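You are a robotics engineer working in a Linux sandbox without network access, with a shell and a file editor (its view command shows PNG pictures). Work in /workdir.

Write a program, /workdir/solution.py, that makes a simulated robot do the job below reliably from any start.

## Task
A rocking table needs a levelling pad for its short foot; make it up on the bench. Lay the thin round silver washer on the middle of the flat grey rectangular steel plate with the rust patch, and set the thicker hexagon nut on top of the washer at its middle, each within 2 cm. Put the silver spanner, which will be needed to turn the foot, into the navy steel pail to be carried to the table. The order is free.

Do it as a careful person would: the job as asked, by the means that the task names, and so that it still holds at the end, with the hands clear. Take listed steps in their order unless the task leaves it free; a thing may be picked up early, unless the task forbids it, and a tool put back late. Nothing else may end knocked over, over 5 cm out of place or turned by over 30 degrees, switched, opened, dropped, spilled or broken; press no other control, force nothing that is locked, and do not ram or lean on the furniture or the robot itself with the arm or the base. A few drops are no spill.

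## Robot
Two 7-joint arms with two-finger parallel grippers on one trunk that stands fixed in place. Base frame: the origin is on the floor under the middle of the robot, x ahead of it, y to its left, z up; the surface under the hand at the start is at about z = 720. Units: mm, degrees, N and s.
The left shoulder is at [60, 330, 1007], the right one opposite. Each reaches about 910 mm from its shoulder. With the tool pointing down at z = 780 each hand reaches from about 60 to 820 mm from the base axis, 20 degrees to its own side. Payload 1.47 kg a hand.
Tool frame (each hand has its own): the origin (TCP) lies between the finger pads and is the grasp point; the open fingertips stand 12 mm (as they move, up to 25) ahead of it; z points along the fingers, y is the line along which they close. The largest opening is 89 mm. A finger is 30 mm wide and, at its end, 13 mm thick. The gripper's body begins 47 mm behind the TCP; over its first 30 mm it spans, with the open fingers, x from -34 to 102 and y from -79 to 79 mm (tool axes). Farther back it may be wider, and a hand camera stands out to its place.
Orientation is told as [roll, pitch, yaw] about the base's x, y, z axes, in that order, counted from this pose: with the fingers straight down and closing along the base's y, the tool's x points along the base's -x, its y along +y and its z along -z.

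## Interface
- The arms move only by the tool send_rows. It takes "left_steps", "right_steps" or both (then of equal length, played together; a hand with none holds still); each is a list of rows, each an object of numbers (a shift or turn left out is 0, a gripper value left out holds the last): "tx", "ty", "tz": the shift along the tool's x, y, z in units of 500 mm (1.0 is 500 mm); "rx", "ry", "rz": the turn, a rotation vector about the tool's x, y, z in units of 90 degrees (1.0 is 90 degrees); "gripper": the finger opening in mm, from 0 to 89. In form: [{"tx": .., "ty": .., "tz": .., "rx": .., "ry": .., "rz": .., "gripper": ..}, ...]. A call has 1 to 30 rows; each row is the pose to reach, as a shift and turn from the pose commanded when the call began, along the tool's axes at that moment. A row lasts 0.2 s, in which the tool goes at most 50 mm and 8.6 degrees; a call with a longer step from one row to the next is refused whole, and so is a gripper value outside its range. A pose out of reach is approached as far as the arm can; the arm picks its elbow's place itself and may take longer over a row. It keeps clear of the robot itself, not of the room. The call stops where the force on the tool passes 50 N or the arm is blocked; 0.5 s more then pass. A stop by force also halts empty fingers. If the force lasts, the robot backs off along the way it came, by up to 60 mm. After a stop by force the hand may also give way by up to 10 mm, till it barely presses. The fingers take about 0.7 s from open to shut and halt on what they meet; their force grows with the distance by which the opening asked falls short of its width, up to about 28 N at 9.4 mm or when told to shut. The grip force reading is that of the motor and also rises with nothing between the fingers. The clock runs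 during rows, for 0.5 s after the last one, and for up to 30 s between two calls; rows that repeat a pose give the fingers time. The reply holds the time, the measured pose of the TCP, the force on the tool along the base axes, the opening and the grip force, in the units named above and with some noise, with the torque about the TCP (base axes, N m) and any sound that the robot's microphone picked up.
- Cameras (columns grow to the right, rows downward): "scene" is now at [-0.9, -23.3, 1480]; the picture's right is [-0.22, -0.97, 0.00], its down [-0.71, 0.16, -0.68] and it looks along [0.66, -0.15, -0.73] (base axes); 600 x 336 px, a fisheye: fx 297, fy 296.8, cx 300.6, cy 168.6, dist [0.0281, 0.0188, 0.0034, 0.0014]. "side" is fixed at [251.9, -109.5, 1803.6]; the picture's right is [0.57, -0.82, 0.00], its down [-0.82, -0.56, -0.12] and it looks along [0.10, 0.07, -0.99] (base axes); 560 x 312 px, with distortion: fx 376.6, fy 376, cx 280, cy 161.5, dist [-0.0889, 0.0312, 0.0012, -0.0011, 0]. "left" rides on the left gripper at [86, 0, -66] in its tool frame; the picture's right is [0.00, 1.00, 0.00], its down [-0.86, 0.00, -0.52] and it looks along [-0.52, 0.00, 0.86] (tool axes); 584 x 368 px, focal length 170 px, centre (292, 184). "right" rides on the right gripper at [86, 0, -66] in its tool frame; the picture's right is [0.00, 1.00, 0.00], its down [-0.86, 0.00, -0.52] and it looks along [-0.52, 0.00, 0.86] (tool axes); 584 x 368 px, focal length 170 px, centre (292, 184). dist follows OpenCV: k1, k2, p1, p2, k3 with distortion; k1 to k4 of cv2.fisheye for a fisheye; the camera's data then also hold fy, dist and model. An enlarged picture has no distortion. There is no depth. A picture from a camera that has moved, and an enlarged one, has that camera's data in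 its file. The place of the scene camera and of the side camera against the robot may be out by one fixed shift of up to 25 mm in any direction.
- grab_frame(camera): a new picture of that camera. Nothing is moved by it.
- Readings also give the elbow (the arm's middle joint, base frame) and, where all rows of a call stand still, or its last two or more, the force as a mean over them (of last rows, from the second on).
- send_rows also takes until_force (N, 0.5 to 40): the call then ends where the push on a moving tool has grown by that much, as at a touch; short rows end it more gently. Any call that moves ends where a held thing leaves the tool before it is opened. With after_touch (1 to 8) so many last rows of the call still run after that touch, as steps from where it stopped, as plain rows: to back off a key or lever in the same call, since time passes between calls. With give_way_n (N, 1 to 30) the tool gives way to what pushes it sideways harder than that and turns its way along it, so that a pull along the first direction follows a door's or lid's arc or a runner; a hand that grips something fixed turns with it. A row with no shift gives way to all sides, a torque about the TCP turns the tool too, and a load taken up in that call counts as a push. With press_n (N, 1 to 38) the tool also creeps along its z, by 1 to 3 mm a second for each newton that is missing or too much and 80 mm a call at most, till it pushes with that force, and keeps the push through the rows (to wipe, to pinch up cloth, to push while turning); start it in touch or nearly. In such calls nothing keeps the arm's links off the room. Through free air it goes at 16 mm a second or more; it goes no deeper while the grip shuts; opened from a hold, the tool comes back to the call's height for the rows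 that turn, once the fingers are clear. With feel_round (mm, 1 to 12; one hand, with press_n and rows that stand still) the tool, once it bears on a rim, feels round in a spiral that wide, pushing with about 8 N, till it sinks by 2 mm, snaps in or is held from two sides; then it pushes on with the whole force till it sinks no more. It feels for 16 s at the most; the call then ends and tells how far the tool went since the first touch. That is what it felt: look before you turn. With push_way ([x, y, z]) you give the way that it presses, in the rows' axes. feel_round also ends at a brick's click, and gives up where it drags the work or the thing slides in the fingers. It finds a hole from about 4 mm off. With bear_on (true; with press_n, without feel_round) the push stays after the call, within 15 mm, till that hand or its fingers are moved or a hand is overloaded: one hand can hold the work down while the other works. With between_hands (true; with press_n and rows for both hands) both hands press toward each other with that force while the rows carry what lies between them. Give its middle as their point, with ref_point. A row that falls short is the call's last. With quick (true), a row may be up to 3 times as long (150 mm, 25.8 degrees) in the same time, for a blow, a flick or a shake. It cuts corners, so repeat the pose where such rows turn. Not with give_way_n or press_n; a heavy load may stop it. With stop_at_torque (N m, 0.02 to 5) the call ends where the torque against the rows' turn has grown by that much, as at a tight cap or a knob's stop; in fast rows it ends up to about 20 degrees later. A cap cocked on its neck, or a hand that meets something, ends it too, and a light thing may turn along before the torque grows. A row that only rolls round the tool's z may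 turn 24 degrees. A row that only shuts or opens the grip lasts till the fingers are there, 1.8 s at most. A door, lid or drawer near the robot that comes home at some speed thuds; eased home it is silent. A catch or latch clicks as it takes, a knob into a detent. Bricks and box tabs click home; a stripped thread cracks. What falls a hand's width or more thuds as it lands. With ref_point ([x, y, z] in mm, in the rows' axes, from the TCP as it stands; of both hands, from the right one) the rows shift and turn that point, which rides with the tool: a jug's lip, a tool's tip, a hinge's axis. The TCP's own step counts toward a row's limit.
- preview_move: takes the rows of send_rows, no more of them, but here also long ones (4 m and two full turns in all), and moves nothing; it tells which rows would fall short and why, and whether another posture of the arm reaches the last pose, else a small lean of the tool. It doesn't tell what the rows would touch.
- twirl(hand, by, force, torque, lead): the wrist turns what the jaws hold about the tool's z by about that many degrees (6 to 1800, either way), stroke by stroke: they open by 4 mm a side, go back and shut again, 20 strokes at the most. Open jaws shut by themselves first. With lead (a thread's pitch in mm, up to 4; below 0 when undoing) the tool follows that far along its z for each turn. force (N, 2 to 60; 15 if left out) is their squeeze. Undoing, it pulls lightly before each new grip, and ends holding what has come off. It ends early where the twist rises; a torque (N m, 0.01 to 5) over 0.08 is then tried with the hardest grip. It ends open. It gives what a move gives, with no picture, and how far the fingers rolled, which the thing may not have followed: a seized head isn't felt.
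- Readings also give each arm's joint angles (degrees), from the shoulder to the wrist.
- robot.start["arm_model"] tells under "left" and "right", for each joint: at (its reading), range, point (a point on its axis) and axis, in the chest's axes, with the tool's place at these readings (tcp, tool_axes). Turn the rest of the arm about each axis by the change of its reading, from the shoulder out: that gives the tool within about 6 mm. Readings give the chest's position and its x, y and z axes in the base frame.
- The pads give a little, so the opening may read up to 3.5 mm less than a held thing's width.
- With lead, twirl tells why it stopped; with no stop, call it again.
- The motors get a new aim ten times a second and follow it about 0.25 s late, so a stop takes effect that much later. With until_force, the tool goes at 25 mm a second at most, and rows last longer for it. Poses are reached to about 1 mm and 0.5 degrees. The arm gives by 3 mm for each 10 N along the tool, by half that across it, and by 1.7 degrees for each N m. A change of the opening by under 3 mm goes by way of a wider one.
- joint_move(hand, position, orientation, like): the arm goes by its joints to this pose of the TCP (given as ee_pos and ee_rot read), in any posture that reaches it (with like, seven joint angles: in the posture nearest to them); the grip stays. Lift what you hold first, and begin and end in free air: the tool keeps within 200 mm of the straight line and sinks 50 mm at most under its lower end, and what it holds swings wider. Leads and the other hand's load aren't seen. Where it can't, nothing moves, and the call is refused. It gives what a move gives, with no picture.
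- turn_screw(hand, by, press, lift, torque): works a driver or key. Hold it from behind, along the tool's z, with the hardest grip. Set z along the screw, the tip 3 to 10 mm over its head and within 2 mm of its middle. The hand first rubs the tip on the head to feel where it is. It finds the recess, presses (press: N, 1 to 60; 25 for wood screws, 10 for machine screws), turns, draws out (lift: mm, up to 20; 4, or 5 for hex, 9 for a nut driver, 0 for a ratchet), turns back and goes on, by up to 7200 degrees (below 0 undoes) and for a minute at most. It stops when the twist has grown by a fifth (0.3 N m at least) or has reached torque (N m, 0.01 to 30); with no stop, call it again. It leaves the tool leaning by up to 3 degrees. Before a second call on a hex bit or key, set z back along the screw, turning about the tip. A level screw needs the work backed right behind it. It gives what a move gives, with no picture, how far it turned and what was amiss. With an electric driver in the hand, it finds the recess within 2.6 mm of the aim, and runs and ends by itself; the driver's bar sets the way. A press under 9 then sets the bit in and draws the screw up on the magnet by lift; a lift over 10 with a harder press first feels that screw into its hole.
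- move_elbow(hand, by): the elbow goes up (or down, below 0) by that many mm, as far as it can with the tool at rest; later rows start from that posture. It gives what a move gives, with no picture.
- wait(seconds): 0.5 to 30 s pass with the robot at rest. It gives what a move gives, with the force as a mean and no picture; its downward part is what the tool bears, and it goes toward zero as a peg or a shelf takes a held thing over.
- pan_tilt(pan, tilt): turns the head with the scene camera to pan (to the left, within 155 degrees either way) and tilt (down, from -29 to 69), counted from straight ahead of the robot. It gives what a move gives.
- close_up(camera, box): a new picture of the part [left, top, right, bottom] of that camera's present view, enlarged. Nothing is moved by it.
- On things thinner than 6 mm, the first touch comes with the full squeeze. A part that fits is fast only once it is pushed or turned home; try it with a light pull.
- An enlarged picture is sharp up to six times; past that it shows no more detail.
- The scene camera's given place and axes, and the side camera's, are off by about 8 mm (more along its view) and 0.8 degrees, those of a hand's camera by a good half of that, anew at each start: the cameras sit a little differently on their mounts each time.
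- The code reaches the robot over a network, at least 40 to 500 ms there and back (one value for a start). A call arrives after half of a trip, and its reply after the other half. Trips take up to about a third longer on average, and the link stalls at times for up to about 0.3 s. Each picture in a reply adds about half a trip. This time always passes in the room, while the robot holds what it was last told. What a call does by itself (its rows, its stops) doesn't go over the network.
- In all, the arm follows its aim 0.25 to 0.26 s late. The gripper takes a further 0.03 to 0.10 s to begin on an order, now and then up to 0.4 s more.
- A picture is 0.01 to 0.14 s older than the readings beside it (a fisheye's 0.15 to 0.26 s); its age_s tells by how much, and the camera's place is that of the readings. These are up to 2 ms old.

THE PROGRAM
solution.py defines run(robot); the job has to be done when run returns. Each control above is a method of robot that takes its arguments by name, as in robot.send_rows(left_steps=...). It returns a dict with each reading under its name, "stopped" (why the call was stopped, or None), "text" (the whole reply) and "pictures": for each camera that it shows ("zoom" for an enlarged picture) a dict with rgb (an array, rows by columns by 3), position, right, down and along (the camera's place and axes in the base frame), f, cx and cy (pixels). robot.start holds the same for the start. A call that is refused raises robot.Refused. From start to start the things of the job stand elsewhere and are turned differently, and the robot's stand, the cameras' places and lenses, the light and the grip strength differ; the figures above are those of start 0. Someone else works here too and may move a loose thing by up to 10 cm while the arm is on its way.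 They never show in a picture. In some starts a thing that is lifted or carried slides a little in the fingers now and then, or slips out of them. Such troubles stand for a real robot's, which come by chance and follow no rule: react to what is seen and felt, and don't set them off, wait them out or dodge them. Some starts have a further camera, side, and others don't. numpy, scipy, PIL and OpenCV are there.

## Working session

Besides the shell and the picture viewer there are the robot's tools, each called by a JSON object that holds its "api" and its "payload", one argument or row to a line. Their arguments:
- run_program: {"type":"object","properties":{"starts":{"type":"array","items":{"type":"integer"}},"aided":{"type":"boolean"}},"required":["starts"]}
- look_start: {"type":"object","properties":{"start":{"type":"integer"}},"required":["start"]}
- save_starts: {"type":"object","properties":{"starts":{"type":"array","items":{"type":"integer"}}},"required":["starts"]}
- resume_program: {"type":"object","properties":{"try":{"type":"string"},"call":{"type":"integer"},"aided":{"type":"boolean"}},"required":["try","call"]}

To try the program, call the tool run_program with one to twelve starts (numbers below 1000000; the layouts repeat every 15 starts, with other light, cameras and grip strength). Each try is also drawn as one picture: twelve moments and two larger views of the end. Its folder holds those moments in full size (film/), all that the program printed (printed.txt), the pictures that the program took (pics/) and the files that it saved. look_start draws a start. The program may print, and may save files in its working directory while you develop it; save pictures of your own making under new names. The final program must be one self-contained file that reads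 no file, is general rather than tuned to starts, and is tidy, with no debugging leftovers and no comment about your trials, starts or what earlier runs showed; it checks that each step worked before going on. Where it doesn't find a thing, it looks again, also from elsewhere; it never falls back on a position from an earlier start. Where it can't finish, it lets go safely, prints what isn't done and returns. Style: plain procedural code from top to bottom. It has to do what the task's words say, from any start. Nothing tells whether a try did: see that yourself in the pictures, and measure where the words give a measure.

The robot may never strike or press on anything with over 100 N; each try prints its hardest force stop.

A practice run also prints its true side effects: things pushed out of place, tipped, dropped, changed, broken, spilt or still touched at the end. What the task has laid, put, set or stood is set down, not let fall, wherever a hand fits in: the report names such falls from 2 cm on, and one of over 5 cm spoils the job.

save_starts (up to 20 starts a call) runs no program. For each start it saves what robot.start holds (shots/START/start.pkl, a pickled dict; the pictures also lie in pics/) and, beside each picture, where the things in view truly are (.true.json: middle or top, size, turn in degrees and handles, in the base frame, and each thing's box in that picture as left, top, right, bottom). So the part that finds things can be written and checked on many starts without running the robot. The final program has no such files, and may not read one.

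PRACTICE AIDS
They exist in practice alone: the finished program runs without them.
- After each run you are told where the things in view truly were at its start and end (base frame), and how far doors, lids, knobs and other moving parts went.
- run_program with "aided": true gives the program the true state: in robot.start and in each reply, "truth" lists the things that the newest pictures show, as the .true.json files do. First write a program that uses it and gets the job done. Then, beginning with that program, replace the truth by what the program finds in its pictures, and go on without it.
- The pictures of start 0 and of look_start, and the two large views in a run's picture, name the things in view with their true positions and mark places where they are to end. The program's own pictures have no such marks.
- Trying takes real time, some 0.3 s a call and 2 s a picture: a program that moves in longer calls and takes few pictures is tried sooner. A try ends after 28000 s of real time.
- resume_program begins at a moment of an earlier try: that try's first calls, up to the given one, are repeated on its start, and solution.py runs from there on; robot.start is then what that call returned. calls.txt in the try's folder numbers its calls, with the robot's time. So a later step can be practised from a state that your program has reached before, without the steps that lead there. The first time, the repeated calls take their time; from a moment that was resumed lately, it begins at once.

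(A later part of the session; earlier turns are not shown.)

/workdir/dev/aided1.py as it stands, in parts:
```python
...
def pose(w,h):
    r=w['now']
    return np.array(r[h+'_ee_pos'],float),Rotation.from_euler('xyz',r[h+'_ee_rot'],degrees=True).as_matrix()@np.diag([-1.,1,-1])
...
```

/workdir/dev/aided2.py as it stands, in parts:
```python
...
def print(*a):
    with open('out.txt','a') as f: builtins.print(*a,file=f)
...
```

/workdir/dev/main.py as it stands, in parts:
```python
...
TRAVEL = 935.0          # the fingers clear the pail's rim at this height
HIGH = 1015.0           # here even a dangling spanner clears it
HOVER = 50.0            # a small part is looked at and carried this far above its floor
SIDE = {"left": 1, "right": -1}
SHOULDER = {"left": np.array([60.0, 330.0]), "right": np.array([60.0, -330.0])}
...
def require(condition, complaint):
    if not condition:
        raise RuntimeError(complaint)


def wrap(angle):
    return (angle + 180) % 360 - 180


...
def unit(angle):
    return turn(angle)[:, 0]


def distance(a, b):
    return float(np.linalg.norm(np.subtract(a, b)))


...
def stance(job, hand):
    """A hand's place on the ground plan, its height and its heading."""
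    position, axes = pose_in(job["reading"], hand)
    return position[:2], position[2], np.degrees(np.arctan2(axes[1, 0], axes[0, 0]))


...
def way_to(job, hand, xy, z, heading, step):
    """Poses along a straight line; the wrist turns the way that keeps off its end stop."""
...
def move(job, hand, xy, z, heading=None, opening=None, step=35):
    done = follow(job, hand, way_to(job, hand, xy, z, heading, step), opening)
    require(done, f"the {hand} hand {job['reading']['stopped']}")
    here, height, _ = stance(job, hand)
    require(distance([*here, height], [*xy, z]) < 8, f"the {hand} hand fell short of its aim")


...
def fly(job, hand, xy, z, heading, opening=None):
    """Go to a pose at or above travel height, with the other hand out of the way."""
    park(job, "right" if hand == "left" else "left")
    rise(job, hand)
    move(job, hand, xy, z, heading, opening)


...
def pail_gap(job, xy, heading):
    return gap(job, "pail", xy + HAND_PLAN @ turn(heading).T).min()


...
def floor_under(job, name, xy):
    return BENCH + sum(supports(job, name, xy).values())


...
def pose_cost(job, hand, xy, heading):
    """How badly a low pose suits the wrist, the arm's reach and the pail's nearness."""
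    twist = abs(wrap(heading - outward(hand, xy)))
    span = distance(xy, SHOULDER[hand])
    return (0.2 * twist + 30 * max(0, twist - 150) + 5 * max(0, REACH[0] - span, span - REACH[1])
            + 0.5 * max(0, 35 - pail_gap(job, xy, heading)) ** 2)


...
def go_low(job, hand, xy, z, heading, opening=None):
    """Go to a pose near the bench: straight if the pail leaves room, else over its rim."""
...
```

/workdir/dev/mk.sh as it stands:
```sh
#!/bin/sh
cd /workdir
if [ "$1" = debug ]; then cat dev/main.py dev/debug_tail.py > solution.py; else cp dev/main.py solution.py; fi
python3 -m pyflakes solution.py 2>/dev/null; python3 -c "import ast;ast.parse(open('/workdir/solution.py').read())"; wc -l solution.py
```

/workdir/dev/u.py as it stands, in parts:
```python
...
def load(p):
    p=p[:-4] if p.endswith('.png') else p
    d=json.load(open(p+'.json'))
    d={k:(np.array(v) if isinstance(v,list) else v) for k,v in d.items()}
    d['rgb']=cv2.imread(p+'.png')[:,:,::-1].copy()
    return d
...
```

```bash
cd /workdir; sed -n 450,900p dev/main.py; cat dev/debug_tail.py; cat dev/scen_pad.py
```

```text
def plan_grip(job, hand, name):
    """TCP place and heading for gripping a thing, with the fingers clear of its neighbours."""
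    xy, angle = job["places"][name]
    grip = GRIP[name]
    across = np.linspace(grip["held"][0] / 2, grip["opening"] / 2 + 8, 4)
    tips = np.array([(x, side * y) for x in (-15, -7, 0, 7, 15) for y in across for side in (1, -1)])
    neighbours = [other for other in PLAN if other != name and other not in supports(job, name, xy)]
    plans = []
    for heading in angle + np.arange(0, 360, grip["every"]):
        for ahead in grip["ahead"]:
            spot = xy - ahead * unit(heading)
            room = min(gap(job, other, spot + tips @ turn(heading).T).min() for other in neighbours)
            repeats = sum(other == name and distance(place, xy) < 8 and abs(wrap(2 * (tried - heading))) < 50
                          for other, place, tried in job["missed"])
            cost = (pose_cost(job, hand, spot, heading) + 40 * max(0, 3 - room)
                    + 3 * abs(ahead - grip["ahead"][0]) + 40 * repeats)
            plans.append((cost, spot, heading))
    return min(plans, key=lambda plan: plan[0])[1:]


def go_low(job, hand, xy, z, heading, opening=None):
    """Go to a pose near the bench: straight if the pail leaves room, else over its rim."""
    require(pail_gap(job, xy, heading) > 3, "the pail leaves no room for the hand")
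    way = way_to(job, hand, xy, z, heading, 10)
    if any(pose[2] < TRAVEL - 10 and pail_gap(job, pose[:2], pose[3]) < 20 for pose in way):
        if distance(stance(job, hand)[0], xy) > 8 or abs(wrap(stance(job, hand)[2] - heading)) > 5:
            fly(job, hand, xy, TRAVEL, heading, opening)
    move(job, hand, xy, z, heading, opening, step=25)


# ---------------------------------------------------------------- looking

def enlarged(job, hand, box):
    picture = job["robot"].close_up(camera=hand, box=[int(edge) for edge in box])["pictures"]["zoom"]
    return corrected(picture, job["mounts"][hand])


def view_of(job, hand, xy, z, radius):
    """An enlarged picture of a level disc, as far as the hand's camera sees it."""
    start = job["robot"].start
    view = corrected(start["pictures"][hand], job["mounts"][hand])
    (was, was_axes), (now, now_axes) = pose_in(start, hand), pose_in(job["reading"], hand)
    since = now_axes @ was_axes.T
    view.update(eye=now + since @ (view["eye"] - was), frame=since @ view["frame"])
    size = np.array(view["rgb"].shape[1::-1])
    pixels = np.clip(to_pixel(view, arc(*xy, radius), z), 0, size)
    half = size / 2 * np.clip((np.ptp(pixels, axis=0) / size).max(), 1 / 6, 1)
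    middle = np.clip((pixels.min(axis=0) + pixels.max(axis=0)) / 2, half, size - half)
    return enlarged(job, hand, [*(middle - half), *(middle + half)])


def look(job, hand, name, xy, radius, floor, least="weak", heading=0):
    """Place and angle of a shape within a radius of xy, or None."""
    z = floor + SHAPE[name]["top"]
    view = view_of(job, hand, xy, z, radius + extent(name) + 3)
    score, place, angle = best_match(view, name, xy, radius, z, heading)
    if name == "plate" and not rusty(view, place, z):
        return None
    return (place, angle) if score >= SHAPE[name][least] else None


def rusty(view, xy, z):
    shade, _ = top_view(view, xy - 32, xy + 32, z, 1.0)
    redness = cv2.GaussianBlur(shade[..., 0] - shade[..., 2], (0, 0), 1.5)
    return np.percentile(redness, 95) - np.percentile(redness, 15) > 0.08


def track(job, hand, name, xy, least="weak"):
    """Look for a thing at about xy and note its place."""
    found = look(job, hand, name, xy, 14, floor_under(job, name, xy), least)
    if found:
        job["places"][name] = found
    return found


def seen_from_above(job, hand, name, xy, z):
    """Bring a hand's camera over xy; True if the thing is plainly there."""
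    heading = outward(hand, xy)
    span = np.clip(distance(xy, SHOULDER[hand]) - 45, *REACH)
    x, y = SHOULDER[hand] + span * unit(heading)
    fly(job, hand, (np.clip(x, 230, 670), y), z, heading, 36)
    return bool(track(job, hand, name, xy, "weak" if supports(job, name, xy) else "sure"))


def likely_places(job, hand, name, view, low, high):
    """Where something in a wide view still resembles the thing at a closer look."""
    z = BENCH + SHAPE[name]["top"]
    corners = to_plane(view, np.array([(0, 0), (0, 1), (1, 0), (1, 1)]) * view["rgb"].shape[1::-1], z)
    low = np.max([low, corners.min(axis=0), WORK_AREA[0]], axis=0)
    high = np.min([high, corners.max(axis=0), WORK_AREA[1]], axis=0)
    if (high <= low).any():
        return []
    looks = [look(job, hand, name, xy, 14, floor_under(job, name, xy))
             for score, xy, _ in rough_matches(view, name, low, high, z) if score > 0.25]
    return [found[0] for found in looks if found]


def search(job, name, hand):
    """Search the whole bench for a thing, from one lookout after another."""
    other = "right" if hand == "left" else "left"
    boxes = [(0, 0, 584, 368)] + [(left, top, left + 222, top + 140)
                                  for top in (0, 95) for left in (181, 40, 322)]
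    dismissed = []
    for x, y, heading in ((480, 130, 0), (340, 300, -130), (620, 250, 20), (330, 0, 0)):
        for searcher in (hand, other):
            for box in boxes:
                fly(job, searcher, (x, y * SIDE[searcher]), 1050, heading * SIDE[searcher], 89)
                for xy in likely_places(job, searcher, name, enlarged(job, searcher, box), *WORK_AREA):
                    if any(distance(xy, old) < 15 for old in dismissed):
                        continue
                    if seen_from_above(job, hand_for(xy), name, xy, HIGH):
                        return
                    dismissed.append(xy)
    raise LookupError(f"the {name} is nowhere to be seen")


def find(job, name, hand):
    """Get a thing's present place from above; it may have been moved since it was last seen."""
    z = HIGH if name == "pail" else TRAVEL
    for _ in range(3):
        if name not in job["places"]:
            search(job, name, hand)
        xy = job["places"][name][0]
        if seen_from_above(job, hand, name, xy, z):
            return job["places"][name][0]
        view = view_of(job, hand, xy, BENCH + SHAPE[name]["top"], 125 + extent(name))
        for nearby in likely_places(job, hand, name, view, xy - 125, xy + 125):
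            if seen_from_above(job, hand, name, nearby, z):
                return job["places"][name][0]
        del job["places"][name]
    raise RuntimeError(f"the {name} is not found again from above")


def measure_mount(job, hand, middle):
    """How a hand's camera sits on its mount, from three views of the bench about a middle."""
    side, pictures = SIDE[hand], []
    for (dx, dy), z, heading in (((0, 0), 1000, 180), ((-20, 70), 950, -100), ((0, -50), 960, -10)):
        fly(job, hand, middle + (dx, dy * side), z, heading * side, 89)
        pictures.append(job["robot"].close_up(camera=hand, box=[117, 5, 467, 225])["pictures"]["zoom"])
    mount, agreeing = fit_mount(pictures, middle)
    require(agreeing >= 60, f"the {hand} camera's views of the bench do not agree")
    return mount


# ---------------------------------------------------------------- handling

def between_fingers(job, hand, name, ahead, floor):
    """How far ahead of the TCP a thing's middle lies, or None if it is not seen there."""
    here, _, heading = stance(job, hand)
    seen = look(job, hand, "held " + name, here + ahead * unit(heading), 12, floor, heading=heading)
    if not seen:
        return None
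    ahead, aside = (seen[0] - here) @ turn(heading)
    return ahead if abs(aside) < 6 else None


def reach_round(job, hand, name):
    """Stand the open fingers round a thing and tell how far ahead it lies; None if it has moved."""
    xy = job["places"][name][0]
    opening, floor = GRIP[name]["opening"], floor_under(job, name, xy)
    spot, heading = plan_grip(job, hand, name)
    z = floor + tip_ahead(opening)
    go_low(job, hand, spot, z + HOVER, heading, opening)
    job["missed"].append((name, xy, heading))
    seen = track(job, hand, name, xy)
    if not seen or distance(seen[0], xy) > 4:
        return None
    above = feel_down(job, hand, spot + seen[0] - xy, z)
    planned = (xy - spot) @ unit(heading)
    ahead = between_fingers(job, hand, name, planned, floor)
    if ahead is None or abs(ahead - planned) > 6:
        return None
    require(above < 8, f"the fingers met something beside the {name}")
    return ahead


def pick(job, name, goal):
    """Grip a thing with a hand that also reaches its goal, and lift it a little."""
    for _ in range(4):
        hand = hand_for(job["places"][name][0], goal)
        xy = find(job, name, hand)
        if hand == hand_for(xy, goal):
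            ahead = reach_round(job, hand, name)
            if ahead is not None:
                break
    else:
        raise RuntimeError(f"the {name} does not stay between the fingers")
    grip = GRIP[name]
    press = grip["press"] - supports(job, name, xy).get("washer", 0)
    openings = [grip["opening"]] * 2 + list(grip["closing"]) + [grip["closing"][-1]] * 3
    send(job, hand, [{"tz": press / 500, "gripper": opening} for opening in openings])
    here, height, heading = stance(job, hand)
    job["load"] = dict(name=name, hand=hand, ahead=ahead, origin=(here, height, heading),
                       hang=height - floor_under(job, name, xy))
    require(holds(job, hand, name), f"the fingers did not get hold of the {name}")
    move(job, hand, here, height + HOVER, step=12)
    require(holds(job, hand, name), f"the {name} slipped out on lifting")
    job["missed"].pop()
    return hand


def measure_load(job):
    """How far ahead of the TCP the held thing's middle is now; it may have slid."""
    load = job["load"]
    hand, name = load["hand"], load["name"]
    require(holds(job, hand, name), f"the {name} slipped out")
    ahead = between_fingers(job, hand, name, load["ahead"], stance(job, hand)[1] - load["hang"])
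    if ahead is not None:
        load["ahead"] = ahead
    return load["ahead"]


def check_base(job, hand, base):
    """The exact place of what the load is to go onto or into."""
    xy = job["places"][base][0]
    seen = track(job, hand, base, xy)
    require(seen and distance(seen[0], xy) < 8, f"the {base} is no longer in its place")
    return seen[0]


def carry_over(job, xy):
    """Bring the held part a little short of xy, where the camera sees past it."""
    load = job["load"]
    hand, facing = load["hand"], stance(job, load["hand"])[2]
    heading = min(facing + np.arange(0, 360, 10),
                  key=lambda way: pose_cost(job, hand, xy - 10 * unit(way), way)
                  + 0.3 * abs(wrap(way - facing)))
    z = floor_under(job, load["name"], xy) + load["hang"]
    go_low(job, hand, xy - 15 * unit(heading), z + HOVER - 5, heading)


def set_down(job, xy):
    """Lower the held part till it touches, with its middle at xy, and let go."""
    load = job["load"]
    hand, name = load["hand"], load["name"]
    heading, z = stance(job, hand)[2], floor_under(job, name, xy) + load["hang"]
    spot = xy - measure_load(job) * unit(heading)
    move(job, hand, spot, z + 12, heading, step=15)
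    above = feel_down(job, hand, spot, z, force=2.5)
    require(holds(job, hand, name), f"the {name} slipped out")
    require(above < 7, f"something is in the way of the {name}")
    job["places"][name] = (xy, 0.0)
    let_go(job, hand)


def stack(job, name, base):
    """Set the washer on the plate, or the nut on the washer."""
    hand = pick(job, name, job["places"][base][0])
    carry_over(job, job["places"][base][0])
    set_down(job, check_base(job, hand, base))


def set_nut_aside(job):
    """Take the nut off the plate, to a free place on the robot's side of it."""
    middle = job["places"]["plate"][0]
    spots = arc(*middle, 105, 120, 240, 13)
    room = np.min([gap(job, name, spots) - (50 if name == "pail" else 0) for name in PLAN], axis=0)
    xy = spots[np.argmax(np.minimum(room, 40) - np.maximum(0, 330 - spots[:, 0]))]
    pick(job, "nut", xy)
    carry_over(job, xy)
    set_down(job, xy)


def stow_spanner(job):
    """Lay the spanner flat on the pail's floor, with the hand inside the pail."""
    xy = job["places"]["pail"][0]
    hand = pick(job, "spanner", xy)
    heading, z = outward(hand, xy), BENCH + PAIL_FLOOR + job["load"]["hang"]
    spot = xy - measure_load(job) * unit(heading)
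    rise(job, hand, HIGH)
    move(job, hand, spot, HIGH, heading)
    for _ in range(3):
        move(job, hand, spot, TRAVEL, heading, step=20)
        xy, ahead = check_base(job, hand, "pail"), measure_load(job)
        require(22 < ahead < 41, "the spanner has slid too far for the hand to fit into the pail")
        spot = xy - ahead * unit(heading)
        move(job, hand, spot, TRAVEL - 15, heading)
        above = feel_down(job, hand, spot, z)
        if 4 < above < 35 and holds(job, hand, "spanner"):
            above = feel_down(job, hand, spot, z, force=7)
        require(holds(job, hand, "spanner"), "the spanner slipped out")
        if above < 12:
            job["places"]["spanner"] = (xy, heading)
            let_go(job, hand)
            return
    raise RuntimeError("the spanner does not go down into the pail")


# ---------------------------------------------------------------- after a mishap

def put_back(job):
    """Set down what is still held where it came from, or note where it was lost."""
    load = job["load"]
    hand, name = load["hand"], load["name"]
    xy, z, heading = load["origin"]
    here, _, facing = stance(job, hand)
    if not holds(job, hand, name):
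        job["places"][name] = (here + load["ahead"] * unit(facing), facing)
    else:
        clear = HIGH if name == "spanner" else TRAVEL
        rise(job, hand, clear)
        move(job, hand, xy, clear, heading)
        move(job, hand, xy, z + HOVER, heading, step=20)
        feel_down(job, hand, xy, z)
    let_go(job, hand)


def back_off(job):
    if job["load"]:
        put_back(job)
    for hand in SIDE:
        park(job, hand)


def untangle(job):
    """Bring arms that no longer follow their rows back to a plain posture, by their joints."""
    for hand in SIDE:
        if stance(job, hand)[1] > TRAVEL - 10:
            job["reading"] = job["robot"].joint_move(
                hand=hand, position=[*PARKING[hand], HIGH], orientation=[0, 0, 180], like=PLAIN_POSTURE)
    back_off(job)


def get_clear(job, reason=None):
    """End with both hands empty and parked."""
    if reason:
        print(f"At {job['reading']['time']:.0f} s: {reason}.")
    for remedy in (back_off, back_off, untangle):
        try:
            return remedy(job)
        except (RuntimeError, job["robot"].Refused) as trouble:
            print(f"While getting clear: {trouble}.")


# ---------------------------------------------------------------- checking

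def locate(job, name, hand):
    if name not in job["places"]:
        search(job, name, hand)
    return job["places"][name][0]


def spanner_to_stow(job):
    """The spanner, unless it is seen to lie in the pail; then None."""
    hand = hand_for(locate(job, "pail", "right"))
    pail = find(job, "pail", hand)
    inside = look(job, hand, "spanner", pail, 30, BENCH + PAIL_FLOOR)
    if not inside:
        return "spanner"
    job["places"]["spanner"] = inside
    return None


def part_to_stack(job):
    """The part of the pad that is not yet in its place, or None."""
    hand = hand_for(locate(job, "plate", "left"))
    middle = find(job, "plate", hand)
    top = BENCH + PLATE_THICKNESS
    nut = look(job, hand, "nut hole", middle, 22, top + WASHER_THICKNESS)
    washer = look(job, hand, "washer rim" if nut else "washer", middle, 16, top)
    for name, seen in (("washer", washer), ("nut", nut)):
        if seen:
            job["places"][name] = seen
    if not washer or distance(washer[0], middle) > (15 if nut else 7):
        return "washer"
    if not nut or distance(nut[0], washer[0]) > 5:
        return "nut"
    print(f"The washer is {distance(washer[0], middle):.0f} mm off the plate's middle, "
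          f"the nut {distance(nut[0], washer[0]):.0f} mm off the washer's.")
    return None


# ---------------------------------------------------------------- the job

def put_in_place(job, name):
    if name == "spanner":
        locate(job, "spanner", "right")
        stow_spanner(job)
    elif name == "nut":
        locate(job, "nut", "left")
        stack(job, "nut", "washer")
    elif distance(locate(job, "nut", "left"), job["places"]["plate"][0]) < 35:
        set_nut_aside(job)
    else:
        locate(job, "washer", "left")
        stack(job, "washer", "plate")


def work(job, misplaced, tries):
    """Look what is out of place and move it, till a look shows that all is right."""
    for tries_left in range(tries, -1, -1):
        try:
            name = misplaced(job)
            if name is None:
                return True
            if tries_left:
                put_in_place(job, name)
        except (RuntimeError, LookupError, job["robot"].Refused) as trouble:
            get_clear(job, trouble)
            if isinstance(trouble, LookupError):
                break
    return False


def calibrate(job, hand):
    for x, y in ((400.0, 150.0), (430.0, 200.0), (450.0, 100.0)):
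        try:
            job["mounts"][hand] = measure_mount(job, hand, np.array([x, y * SIDE[hand]]))
            return
        except (RuntimeError, job["robot"].Refused) as trouble:
            get_clear(job, trouble)


def run(robot):
    job = dict(robot=robot, reading=robot.start, places={}, load=None, missed=[],
               mounts={hand: np.zeros(6) for hand in SIDE})
    calibrate(job, "left")
    calibrate(job, "right")
    stowed = work(job, spanner_to_stow, 8)
    stacked = work(job, part_to_stack, 12)
    get_clear(job)
    print("The spanner is in the pail." if stowed else "Not done: the spanner is not in the pail.")
    print("The pad is made up." if stacked else "Not done: washer and nut are not stacked on the plate.")


# ======================= development logging (not part of the final program)
import pickle as _pickle, inspect as _inspect
_L = dict(calls=[], matches=[], npic=0, truth=None, job=None)
class _Proxy:
    def __init__(s, r):
        s._r = r; s.start = r.start; s.Refused = r.Refused
    def __getattr__(s, n):
        f = getattr(s._r, n)
        def g(**k):
            out = f(**k)
            if n == "close_up": _L["npic"] += 1
            if out.get("truth"): _L["truth"] = out["truth"]
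            rec = {a: b for a, b in out.items() if a not in ("pictures", "text")}
            rec["call"] = n; rec["npic"] = _L["npic"]
            rec["opts"] = {a: (b if not a.endswith("_steps") else (len(b), b[-1])) for a, b in k.items()}
            rec["stack"] = [fr.function for fr in _inspect.stack(0)[1:9] if fr.function in globals()]
            rec["text"] = out.get("text", "")[:600]
            _L["calls"].append(rec)
            return out
        return g
_best_match = best_match
def best_match(view, name, xy, radius, z, heading=0):
    r = _best_match(view, name, xy, radius, z, heading)
    _L["matches"].append(dict(view={k: v for k, v in view.items() if k != "rgb"}, npic=_L["npic"], name=name, xy=np.array(xy), radius=radius, z=z,
                              result=r, truth=_L["truth"], ncall=len(_L["calls"]),
                              stack=[fr.function for fr in _inspect.stack(0)[1:9] if fr.function in globals()]))
    return r
_fit_mount = fit_mount
def fit_mount(pictures, middle):
    r = _fit_mount(pictures, middle); _L.setdefault("mounts", []).append(r); return r
_run = run
def run(robot):
    try:
        _run(_Proxy(robot))
    finally:
        _pickle.dump(_L, open("debug.pkl", "wb"))


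_LAY = [(351,204),(399,180),(401,227),(370,352),(435,169),(412,233),(356,198),(334,109),(397,240),(376,130),(425,214),(264,133),(348,286),(326,254),(324,125)]
def _drop(job, name, xy, above, heading=None):
    for _ in range(3):
        try:
            hand = pick(job, name, xy)
            carry_over(job, xy)
            h = stance(job, hand)[2]
            spot = xy - measure_load(job) * unit(h)
            move(job, hand, spot, BENCH + job["load"]["hang"] + above, h, step=15)
            send(job, hand, [{"gripper": 45}] * 3)
            get_clear(job); return
        except RuntimeError as e:
            get_clear(job, f"setup {e}")
def _edge(job, out):
    xy, a = job["places"]["plate"]
    n = unit(a + 90); n = n if n @ [-1, 0.5] > 0 else -n
    return xy + (35 + out) * n
def run(robot):
    job = dict(robot=robot, reading=robot.start, places={}, load=None, missed=[], mounts={hand: np.zeros(6) for hand in SIDE})
    calibrate(job, "left"); calibrate(job, "right")
    locate(job, "pail", "right")
    for n in ("plate", "washer", "nut"): locate(job, n, "left")
    P = {k: v[0] for k, v in job["places"].items()}
    k = int(np.argmin([distance(P["washer"], l) for l in _LAY]))
    if k in (6, 7): stack(job, "washer", "plate"); P["washer"] = P["plate"]
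    name, xy, above = {
        0: ("washer", _edge(job, 5), 9), 1: ("washer", _edge(job, -2), 9), 2: ("washer", _edge(job, 9), 9),
        3: ("nut", P["plate"], 8), 4: ("washer", P["nut"] + (16, 16), 12), 5: ("nut", _edge(job, 30), 200),
        6: ("nut", P["plate"] + (9, 0), 11), 7: ("nut", P["plate"] + (0, 14), 45), 8: ("washer", _edge(job, -8), 200),
        9: ("nut", _edge(job, 3), 9), 10: ("nut", _edge(job, 10), 9), 11: ("washer", _edge(job, 13), 9),
        12: ("nut", _edge(job, 2), 200), 13: ("nut", P["washer"] + (6, 0), 8), 14: ("washer", P["nut"] + (3, 0), 14)}[k]
    _drop(job, name, xy, above)
    job["missed"].clear()
    print("scenario", k, name, "set up at", round(job["reading"]["time"]))
    print("stacked", work(job, part_to_stack, 12))
    get_clear(job)
```

```bash
cd /workdir; ls shots | head -40; python3 - <<'E'
import json,glob
for k in range(15):
    d={}
    for f in glob.glob(f'shots/{k}/**/*.true.json',recursive=True):
        t=json.load(open(f))
        if k==0 and not d: print(str(t)[:900])
        for o in (t if isinstance(t,list) else t.get('things',[])):
            d[o['name']]=o
    print(k,{n:[round(v) for v in (o.get('middle') or o.get('top'))[:2]] for n,o in d.items()})
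E
```

```text
0
1
10
11
12
13
14
15
16
17
18
19
2
3
4
5
6
7
8
9
{'time_s': 0.0, 'things': [{'name': 'washer', 'centre': [351.0, 204.0, 721.0], 'size': [24.0, 24.0, 3.0], 'yaw': 10.0, 'tilt': 0, 'foot_top_z': [720.0, 723.0], 'box': [205, 117, 212, 125]}, {'name': 'steel hanger plate', 'centre': [388.0, 15.0, 722.0], 'size': [120.0, 70.0, 5.0], 'yaw': -35.0, 'tilt': 0, 'foot_top_z': [720.0, 725.0], 'box': [246, 129, 290, 163]}, {'name': 'nut', 'centre': [278.0, 15.0, 724.0], 'size': [19.0, 16.0, 8.0], 'yaw': 176.0, 'tilt': 0, 'foot_top_z': [720.0, 728.0], 'box': [243, 174, 249, 180]}, {'name': 'spanner', 'centre': [302.0, -127.0, 724.0], 'size': [174.0, 30.0, 9.0], 'yaw': 8.0, 'tilt': 1, 'foot_top_z': [718.0, 729.0], 'handles': [[303.0, -128.0, 724.0]], 'box': [276, 171, 307, 226]}, {'name': 'navy steel pail', 'centre': [620.0, -181.0, 795.0], 'size': [190.0, 190.0, 150.0], 'yaw': -7.0, 'tilt': 0, 'foot_top_z': [720.0, 870.0], 'box': [333, 70, 416, 140Traceback (most recent call last):
  File "<stdin>", line 9, in <module>
TypeError: 'NoneType' object is not subscriptable
```

```bash
cd /workdir; python3 - <<'E'
import json,glob
for k in range(15):
    d={}
    for f in glob.glob(f'shots/{k}/**/*.true.json',recursive=True):
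        t=json.load(open(f))
        for o in t['things']:
            d[o['name']]=o
    print(k,{n[-8:]:[round(v) for v in o['centre'][:2]] for n,o in d.items() if 'centre' in o})
E
```

```text
0 {'washer': [351, 204], 'er plate': [388, 15], 'nut': [278, 15], 'spanner': [302, -127], 'eel pail': [620, -181]}
1 {'washer': [399, 180], 'er plate': [475, 127], 'nut': [339, -17], 'spanner': [385, -204], 'eel pail': [659, -185]}
2 {'washer': [401, 227], 'er plate': [479, 123], 'nut': [368, 63], 'spanner': [328, -261], 'eel pail': [433, -81], 't shield': [625, 235]}
3 {'washer': [370, 352], 'er plate': [437, 166], 'nut': [322, 180], 'spanner': [268, -28], 'eel pail': [467, -165], 't shield': [625, 285]}
4 {'washer': [435, 169], 'er plate': [539, 84], 'nut': [336, 71], 'spanner': [384, -310], 'eel pail': [545, -163]}
5 {'washer': [412, 233], 'er plate': [466, 84], 'nut': [306, 116], 'spanner': [355, -145], 'eel pail': [602, -156]}
6 {'washer': [356, 198], 'er plate': [410, 126], 'nut': [306, 32], 'spanner': [305, -196], 'eel pail': [602, -133]}
7 {'washer': [334, 109], 'er plate': [389, -17], 'nut': [233, 56], 'spanner': [298, -208], 'eel pail': [616, -76], 'aint lid': [625, 105], 't shield': [625, 235]}
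8 {'washer': [397, 240], 'er plate': [471, 35], 'nut': [258, 90], 'spanner': [296, -140], 'eel pail': [644, -184]}
9 {'washer': [376, 130], 'er plate': [530, 105], 'nut': [345, 59], 'spanner': [418, -26], 'eel pail': [694, -97], 't shield': [675, 235]}
10 {'washer': [425, 214], 'er plate': [559, 117], 'nut': [390, 188], 'spanner': [327, -167], 'eel pail': [680, -208]}
11 {'washer': [264, 133], 'er plate': [418, 63], 'nut': [225, 6], 'spanner': [276, -291], 'eel pail': [473, -181]}
12 {'washer': [348, 286], 'er plate': [479, 117], 'nut': [285, 132], 'spanner': [298, -204], 'eel pail': [511, -173]}
13 {'washer': [326, 254], 'er plate': [415, 203], 'nut': [263, 72], 'spanner': [325, -40], 'eel pail': [623, -205]}
14 {'washer': [324, 125], 'er plate': [468, 63], 'nut': [271, 47], 'spanner': [291, -168], 'eel pail': [521, -148]}
```

```bash
cd /workdir; cp dev/main.py dev/main_v2.py; python3 - <<'E'
s=open('dev/main.py').read()
def rep(a,b):
    global s
    assert s.count(a)==1,(s.count(a),a)
    s=s.replace(a,b)
rep("HOVER = 50.0            # a small part is looked at and carried this far above its floor\n",
    "HOVER = 50.0            # the fingers stop this far above a thing for a last look\n"
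    "CARRY = 25.0            # a small part is carried only this high, in case it slips\n")
rep('''    require(pail_gap(job, xy, heading) > 3, "the pail leaves no room for the hand")
    way = way_to(job, hand, xy, z, heading, 10)
    if any(pose[2] < TRAVEL - 10 and pail_gap(job, pose[:2], pose[3]) < 20 for pose in way):
        if distance(stance(job, hand)[0], xy) > 8 or abs(wrap(stance(job, hand)[2] - heading)) > 5:
            fly(job, hand, xy, TRAVEL, heading, opening)
    move(job, hand, xy, z, heading, opening, step=25)
''','''    require(pail_gap(job, xy, heading) > 3, "the pail leaves no room for the hand")
    way = way_to(job, hand, xy, z, heading, 10)
    gaps = [pail_gap(job, pose[:2], pose[3]) if pose[2] < TRAVEL - 10 else np.inf for pose in way]
    if min(gaps) < min(20, gaps[0] - 2, gaps[-1] - 2):
        fly(job, hand, xy, TRAVEL, heading, opening)
    move(job, hand, xy, z, heading, opening, step=25)
''')
rep("    move(job, hand, here, height + HOVER, step=12)\n","    move(job, hand, here, height + CARRY, step=8)\n")
rep('''                  key=lambda way: pose_cost(job, hand, xy - 10 * unit(way), way)
                  + 0.3 * abs(wrap(way - facing)))
    z = floor_under(job, load["name"], xy) + load["hang"]
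    go_low(job, hand, xy - 15 * unit(heading), z + HOVER - 5, heading)
''','''                  key=lambda way: max(pose_cost(job, hand, xy - short * unit(way), way) for short in (0, 30))
                  + 0.3 * abs(wrap(way - facing)))
    z = floor_under(job, load["name"], xy) + load["hang"]
    go_low(job, hand, xy - 30 * unit(heading), z + CARRY - 5, heading)
''')
open('dev/main.py','w').write(s)
E
dev/mk.sh debug; cat dev/q2.py; cat dev/q6.py
```

```text
911 solution.py
import sys,glob;sys.path.insert(0,'dev')
from tr import *
from collections import defaultdict
R=defaultdict(list)
for d in sorted(sum([glob.glob(a) for a in sys.argv[1:]],[]),key=lambda s:int(s.split('start')[1])):
    L=loadrun(d)
    for m in L['matches']:
        t=tru(m['truth'],m['name'])
        if not t: continue
        st=[s for s in m['stack'] if s not in('look','track')]
        c=[c for c in L['calls'][:m['ncall']] if 'right_ee_pos' in c][-1]
        key=(m['name'],st[0], 'low' if m['view']['eye'][2]<835 else 'hover' if m['view']['eye'][2]<900 else 'high')
        there=np.abs(np.array(t['centre'][:2])-m['xy']).max()<m['radius']+3 and abs(t['centre'][2]-m['z'])<(20 if m['name']!='pail' else 200)
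        err=np.linalg.norm(np.array(t['centre'][:2])-m['result'][1])
        R[key+(there,)].append((m['result'][0],err,d[5:]+':'+os.path.basename(L['files'][m['npic']-1])[:-9]))
for k in sorted(R):
    v=R[k];s=np.array([x[0] for x in v]);e=np.array([x[1] for x in v])
    if k[-1]: print(k[:3],len(v),f"score min {s.min():.2f} ({v[s.argmin()][2]}) p10 {np.percentile(s,10):.2f} med {np.median(s):.2f} err med {np.median(e):.1f} max {e.max():.1f} ({v[e.argmax()][2]})")
    else: print('    ABSENT',k[:3],len(v),f"score max {s.max():.2f} ({v[s.argmax()][2]})")
import sys,glob;sys.path.insert(0,'dev')
from tr import *
import main as S
for d in sorted(sum([glob.glob(a) for a in sys.argv[1:]],[]),key=lambda s:(s.split('_')[0],int(s.split('start')[1]))):
    L=loadrun(d);last={};out=[];held=None;prev=None
    for c in L['calls']:
        if c['call']=='send_rows':
            h='left' if 'left_steps' in c['opts'] else 'right'
            if c['stopped'] and 'left the tool' in c['stopped']:
                out.append(f"SLIP t={c['time']:.0f} {h} at {np.round(c[h+'_ee_pos'])} from {np.round(prev[h+'_ee_pos'])} {c['stack'][2:4]}")
            prev=c
    # moved things, from the program's own sightings
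    for m in L['matches']:
        nm=m['name']
        if nm not in('washer','nut','spanner','plate','pail') or m['result'][0]<S.SHAPE[nm]['sure'] or 'likely_places' in m['stack']: continue
        p=m['result'][1]
        if nm in last and np.linalg.norm(p-last[nm][0])>8:
            job=dict(places=last)
            g={o:round(float(S.gap(job,o,p))) for o in last if o!=nm}
            if not(nm=='washer' and g.get('plate',1)<-25):
                out.append(f"MOVED {nm} {last[nm][0].round()}->{p.round()} d={np.linalg.norm(p-last[nm][0]):.0f} turn {S.wrap(m['result'][2]-last[nm][1]):.0f} gaps {g}")
        last[nm]=(p,m['result'][2])
    for o in out: print(d[5:],o)
```

```bash
cd /workdir; cat dev/tr.py | head -30; python3 dev/q2.py 'runs/013_*' 'runs/014_*' 2>&1 | tail -40
```

```text
import pickle,sys,glob,os,numpy as np
def loadrun(d):
    L=pickle.load(open(d+'/debug.pkl','rb'))
    F=[f for f in sorted(glob.glob(d+'/pics/*zoom.png'),key=lambda f:int(os.path.basename(f).split('_')[0]))]
    L['files']=F or ['x/%03d_zoom.png'%i for i in range(L['npic'])]
    return L
NM={'washer':'washer','washer rim':'washer','nut':'nut','nut hole':'nut','plate':'steel hanger plate','spanner':'spanner','pail':'navy steel pail'}
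def tru(T,name):
    for t in T or []:
        if t['name']==NM.get(name.replace('held ','')): return t
if __name__=='__main__':
    d=sys.argv[1];t0=float(sys.argv[2]);t1=float(sys.argv[3]);L=loadrun(d)
    M={};now=0
    for m in L['matches']: M.setdefault(m['ncall'],[]).append(m)
    for i,c in enumerate(L['calls']):
        now=c.get('time',now);c['time']=now
        if not t0<=c['time']<=t1: continue
        if c['call']=='close_up':
            s=''
            for m in M.get(i+1,[]):
                sc,p,a=m['result'];t=tru(m['truth'],m['name'])
                s+=f" [{m['name']} {sc:.2f} @{p.round(1)} {a:.0f}"+(f" true {np.round(t['centre'],1)} {t['yaw']:.0f}" if t else '')+']'
            print(i+1,f"{c['time']:.1f} pic {os.path.basename(L['files'][c['npic']-1])[:-9]}",'<'.join(c['stack'][2:5]),s)
        else:
            h='left' if ('left_steps' in c['opts'] or c['opts'].get('hand')=='left') else 'right'
            print(i+1,f"{c['time']:.1f} {h[0]}",np.round(c[h+'_ee_pos']).astype(int),np.round(c[h+'_ee_rot']).astype(int),'w',c[h+'_width'],'f',c[h+'_finger_force'],'F',np.round(c[h+'_contact_force']).astype(int),'<'.join(c['stack'][2:5]),(c['stopped'] or '')[:70])
('held nut', 'between_fingers', 'low') 21 score min 0.48 (013_start11:060) p10 0.56 med 0.67 err med 0.7 max 1.5 (014_start22:074)
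('held spanner', 'between_fingers', 'high') 20 score min 0.61 (014_start20:031) p10 0.68 med 0.87 err med 1.1 max 1.9 (014_start20:031)
('held spanner', 'between_fingers', 'hover') 22 score min 0.56 (014_start20:029) p10 0.61 med 0.70 err med 0.9 max 2.2 (014_start21:019)
    ABSENT ('held spanner', 'between_fingers', 'low') 3 score max 0.06 (013_start1:033)
('held spanner', 'between_fingers', 'low') 24 score min 0.67 (014_start20:018) p10 0.77 med 0.84 err med 0.9 max 1.9 (014_start28:025)
('held washer', 'between_fingers', 'hover') 20 score min 0.64 (014_start26:046) p10 0.75 med 0.90 err med 0.7 max 1.3 (013_start1:068)
    ABSENT ('held washer', 'between_fingers', 'low') 3 score max 0.10 (013_start6:045)
('held washer', 'between_fingers', 'low') 20 score min 0.94 (014_start29:052) p10 0.97 med 0.98 err med 0.6 max 1.2 (014_start25:068)
    ABSENT ('nut', 'likely_places', 'high') 66 score max 0.33 (014_start22:045)
('nut', 'likely_places', 'high') 23 score min 0.70 (013_start11:046) p10 0.74 med 0.80 err med 0.9 max 2.8 (013_start14:038)
('nut', 'reach_round', 'hover') 23 score min 0.65 (014_start23:057) p10 0.68 med 0.76 err med 0.5 max 1.2 (014_start31:075)
    ABSENT ('nut', 'seen_from_above', 'high') 2 score max 0.16 (014_start26:053)
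('nut', 'seen_from_above', 'high') 43 score min 0.82 (013_start2:061) p10 0.84 med 0.87 err med 0.6 max 1.4 (013_start1:063)
    ABSENT ('nut hole', 'part_to_stack', 'high') 41 score max 0.40 (014_start29:056)
('nut hole', 'part_to_stack', 'high') 20 score min 0.92 (013_start2:076) p10 0.98 med 0.98 err med 0.5 max 1.2 (013_start14:056)
('pail', 'check_base', 'high') 20 score min 0.43 (014_start20:030) p10 0.49 med 0.57 err med 0.8 max 1.4 (014_start27:020)
    ABSENT ('pail', 'likely_places', 'high') 9 score max 0.24 (014_start31:023)
('pail', 'likely_places', 'high') 20 score min 0.33 (013_start8:014) p10 0.45 med 0.82 err med 0.7 max 2.2 (013_start8:014)
('pail', 'seen_from_above', 'high') 64 score min 0.66 (014_start20:032) p10 0.79 med 0.84 err med 0.6 max 1.3 (013_start4:009)
('plate', 'check_base', 'hover') 20 score min 0.69 (014_start20:055) p10 0.71 med 0.83 err med 0.6 max 1.2 (014_start31:062)
    ABSENT ('plate', 'likely_places', 'high') 40 score max 0.37 (014_start31:043)
('plate', 'likely_places', 'high') 20 score min 0.94 (013_start10:040) p10 0.95 med 0.96 err med 0.7 max 1.7 (013_start14:025)
('plate', 'seen_from_above', 'high') 81 score min 0.94 (013_start1:077) p10 0.95 med 0.95 err med 0.7 max 1.3 (013_start4:055)
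    ABSENT ('spanner', 'likely_places', 'high') 58 score max 0.33 (013_start2:016)
('spanner', 'likely_places', 'high') 25 score min 0.48 (013_start4:012) p10 0.58 med 0.80 err med 1.5 max 2.5 (014_start20:024)
    ABSENT ('spanner', 'reach_round', 'hover') 1 score max 0.21 (014_start28:017)
('spanner', 'reach_round', 'hover') 27 score min 0.68 (014_start24:032) p10 0.71 med 0.77 err med 1.2 max 3.3 (014_start28:024)
    ABSENT ('spanner', 'seen_from_above', 'high') 5 score max 0.15 (014_start28:018)
('spanner', 'seen_from_above', 'high') 48 score min 0.84 (013_start2:036) p10 0.86 med 0.89 err med 0.7 max 1.9 (014_start20:026)
    ABSENT ('spanner', 'spanner_to_stow', 'high') 24 score max 0.10 (014_start21:010)
('spanner', 'spanner_to_stow', 'high') 20 score min 0.67 (013_start2:043) p10 0.72 med 0.79 err med 0.8 max 1.7 (013_start1:045)
('washer', 'check_base', 'hover') 20 score min 0.74 (014_start26:066) p10 0.90 med 0.92 err med 0.7 max 1.2 (014_start31:077)
    ABSENT ('washer', 'likely_places', 'high') 42 score max 0.44 (014_start22:062)
('washer', 'likely_places', 'high') 23 score min 0.89 (014_start26:039) p10 0.90 med 0.94 err med 0.6 max 2.0 (013_start14:033)
    ABSENT ('washer', 'part_to_stack', 'high') 20 score max 0.04 (013_start8:038)
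('washer', 'part_to_stack', 'high') 21 score min 0.92 (014_start29:057) p10 0.93 med 0.94 err med 0.7 max 1.3 (014_start25:073)
('washer', 'reach_round', 'hover') 23 score min 0.96 (013_start2:063) p10 0.97 med 0.98 err med 0.4 max 1.0 (014_start25:067)
    ABSENT ('washer', 'seen_from_above', 'high') 3 score max 0.03 (013_start6:046)
('washer', 'seen_from_above', 'high') 43 score min 0.94 (013_start8:043) p10 0.95 med 0.96 err med 0.6 max 1.2 (013_start11:036)
('washer rim', 'part_to_stack', 'high') 20 score min 0.66 (013_start2:077) p10 0.86 med 0.93 err med 0.6 max 1.2 (013_start14:057)
```

{"api": "run_program", "payload": {
  "starts": [32,33,34,35,36,37],
  "aided": true
}}

```text
start 32: the program ran to its end; ended at 232 s after 140 calls; force stops 0; side effects: none; picture: runs/016_start32/film.png
truly, at the start (base frame, mm): washer middle [401.0, 227.0, 721.0], turned 73.0 degrees; steel hanger plate middle [479.0, 123.0, 722.0], turned 176.0 degrees; nut middle [368.0, 63.0, 724.0], turned 15.0 degrees; spanner middle [328.0, -261.0, 724.0], turned -11.0 degrees; navy steel pail middle [433.0, -81.0, 795.0], turned -165.0 degrees
truly, at the end (base frame, mm): washer middle [479.0, 123.0, 726.0], turned 74.0 degrees; steel hanger plate middle [479.0, 123.0, 722.0], turned 176.0 degrees; nut middle [479.0, 125.0, 732.0], turned 16.0 degrees; spanner middle [437.0, -77.0, 728.0], turned 34.0 degrees; navy steel pail middle [434.0, -80.0, 795.0], turned -165.0 degrees; chrome heat shield middle [625.0, 235.0, 728.0], turned -76.0 degrees
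The washer is 1 mm off the plate's middle, the nut 2 mm off the washer's.
The spanner is in the pail.
The pad is made up.

start 33: the program ran to its end; ended at 331 s after 170 calls; force stops 0; side effects: none; picture: runs/016_start33/film.png
truly, at the start (base frame, mm): washer middle [370.0, 352.0, 721.0], turned -54.0 degrees; steel hanger plate middle [437.0, 166.0, 722.0], turned -70.0 degrees; nut middle [322.0, 180.0, 724.0], turned -14.0 degrees; spanner middle [268.0, -28.0, 724.0], turned 137.0 degrees; navy steel pail middle [467.0, -165.0, 795.0], turned 2.0 degrees; chrome heat shield middle [625.0, 285.0, 728.0], turned -76.0 degrees
truly, at the end (base frame, mm): washer middle [438.0, 166.0, 726.0], turned -44.0 degrees; steel hanger plate middle [437.0, 166.0, 722.0], turned -70.0 degrees; nut middle [439.0, 166.0, 732.0], turned -14.0 degrees; spanner middle [468.0, -164.0, 728.0], turned 23.0 degrees; navy steel pail middle [467.0, -165.0, 795.0], turned 2.0 degrees; chrome heat shield middle [625.0, 285.0, 728.0], turned -76.0 degrees
The washer is 1 mm off the plate's middle, the nut 2 mm off the washer's.
The spanner is in the pail.
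The pad is made up.

start 34: the program ran to its end; ended at 251 s after 135 calls; force stops 0; side effects: none; picture: runs/016_start34/film.png
truly, at the start (base frame, mm): washer middle [435.0, 169.0, 721.0], turned 175.0 degrees; steel hanger plate middle [539.0, 84.0, 722.0], turned 21.0 degrees; nut middle [336.0, 71.0, 724.0], turned 77.0 degrees; spanner middle [384.0, -310.0, 724.0], turned -99.0 degrees; navy steel pail middle [545.0, -163.0, 795.0], turned 80.0 degrees
truly, at the end (base frame, mm): washer middle [540.0, 85.0, 726.0], turned -176.0 degrees; steel hanger plate middle [539.0, 84.0, 722.0], turned 21.0 degrees; nut middle [540.0, 86.0, 732.0], turned 78.0 degrees; spanner middle [545.0, -164.0, 728.0], turned 20.0 degrees; navy steel pail middle [545.0, -163.0, 795.0], turned 80.0 degrees
The washer is 1 mm off the plate's middle, the nut 1 mm off the washer's.
The spanner is in the pail.
The pad is made up.

start 35: the program ran to its end; ended at 237 s after 148 calls; force stops 0; side effects: none; picture: runs/016_start35/film.png
truly, at the start (base frame, mm): washer middle [412.0, 233.0, 721.0], turned 16.0 degrees; steel hanger plate middle [466.0, 84.0, 722.0], turned -19.0 degrees; nut middle [306.0, 116.0, 724.0], turned -172.0 degrees; spanner middle [355.0, -145.0, 724.0], turned -56.0 degrees; navy steel pail middle [602.0, -156.0, 795.0], turned -20.0 degrees
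truly, at the end (base frame, mm): washer middle [466.0, 82.0, 726.0], turned 16.0 degrees; steel hanger plate middle [466.0, 84.0, 722.0], turned -19.0 degrees; nut middle [465.0, 81.0, 732.0], turned -171.0 degrees; spanner middle [603.0, -157.0, 728.0], turned 18.0 degrees; navy steel pail middle [602.0, -156.0, 795.0], turned -20.0 degrees
At 194 s: the left hand stopped in row 6 (left hand): the held thing left the tool; the commanded pose is now the measured one.
The washer is 2 mm off the plate's middle, the nut 2 mm off the washer's.
The spanner is in the pail.
The pad is made up.

start 36: the program ran to its end; ended at 245 s after 142 calls; force stops 0; side effects: none; picture: runs/016_start36/film.png
truly, at the start (base frame, mm): washer middle [356.0, 198.0, 721.0], turned 72.0 degrees; steel hanger plate middle [410.0, 126.0, 722.0], turned 6.0 degrees; nut middle [306.0, 32.0, 724.0], turned 53.0 degrees; spanner middle [305.0, -196.0, 724.0], turned 178.0 degrees; navy steel pail middle [602.0, -133.0, 795.0], turned -145.0 degrees
truly, at the end (base frame, mm): washer middle [410.0, 125.0, 726.0], turned 84.0 degrees; steel hanger plate middle [410.0, 126.0, 722.0], turned 6.0 degrees; nut middle [410.0, 125.0, 732.0], turned 53.0 degrees; spanner middle [602.0, -132.0, 728.0], turned 21.0 degrees; navy steel pail middle [602.0, -133.0, 795.0], turned -145.0 degrees; chrome heat shield middle [625.0, 285.0, 728.0], turned -76.0 degrees
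At 177 s: the left hand stopped in row 4 (left hand): the held thing left the tool; the commanded pose is now the measured one.
The washer is 0 mm off the plate's middle, the nut 0 mm off the washer's.
The spanner is in the pail.
The pad is made up.

start 37: the program ran to its end; ended at 274 s after 157 calls; force stops 0; side effects: none; picture: runs/016_start37/film.png
truly, at the start (base frame, mm): washer middle [334.0, 109.0, 721.0], turned 126.0 degrees; steel hanger plate middle [389.0, -17.0, 722.0], turned -97.0 degrees; nut middle [233.0, 56.0, 724.0], turned 122.0 degrees; spanner middle [298.0, -208.0, 724.0], turned 57.0 degrees; navy steel pail middle [616.0, -76.0, 795.0], turned 87.0 degrees
truly, at the end (base frame, mm): washer middle [387.0, -18.0, 726.0], turned 116.0 degrees; steel hanger plate middle [389.0, -17.0, 722.0], turned -97.0 degrees; nut middle [387.0, -16.0, 732.0], turned 123.0 degrees; spanner middle [617.0, -76.0, 728.0], turned 26.0 degrees; navy steel pail middle [616.0, -76.0, 795.0], turned 87.0 degrees; chrome heat shield middle [625.0, 235.0, 728.0], turned -76.0 degrees
At 88 s: the spanner slipped out on lifting.
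The washer is 2 mm off the plate's middle, the nut 1 mm off the washer's.
The spanner is in the pail.
The pad is made up.
```

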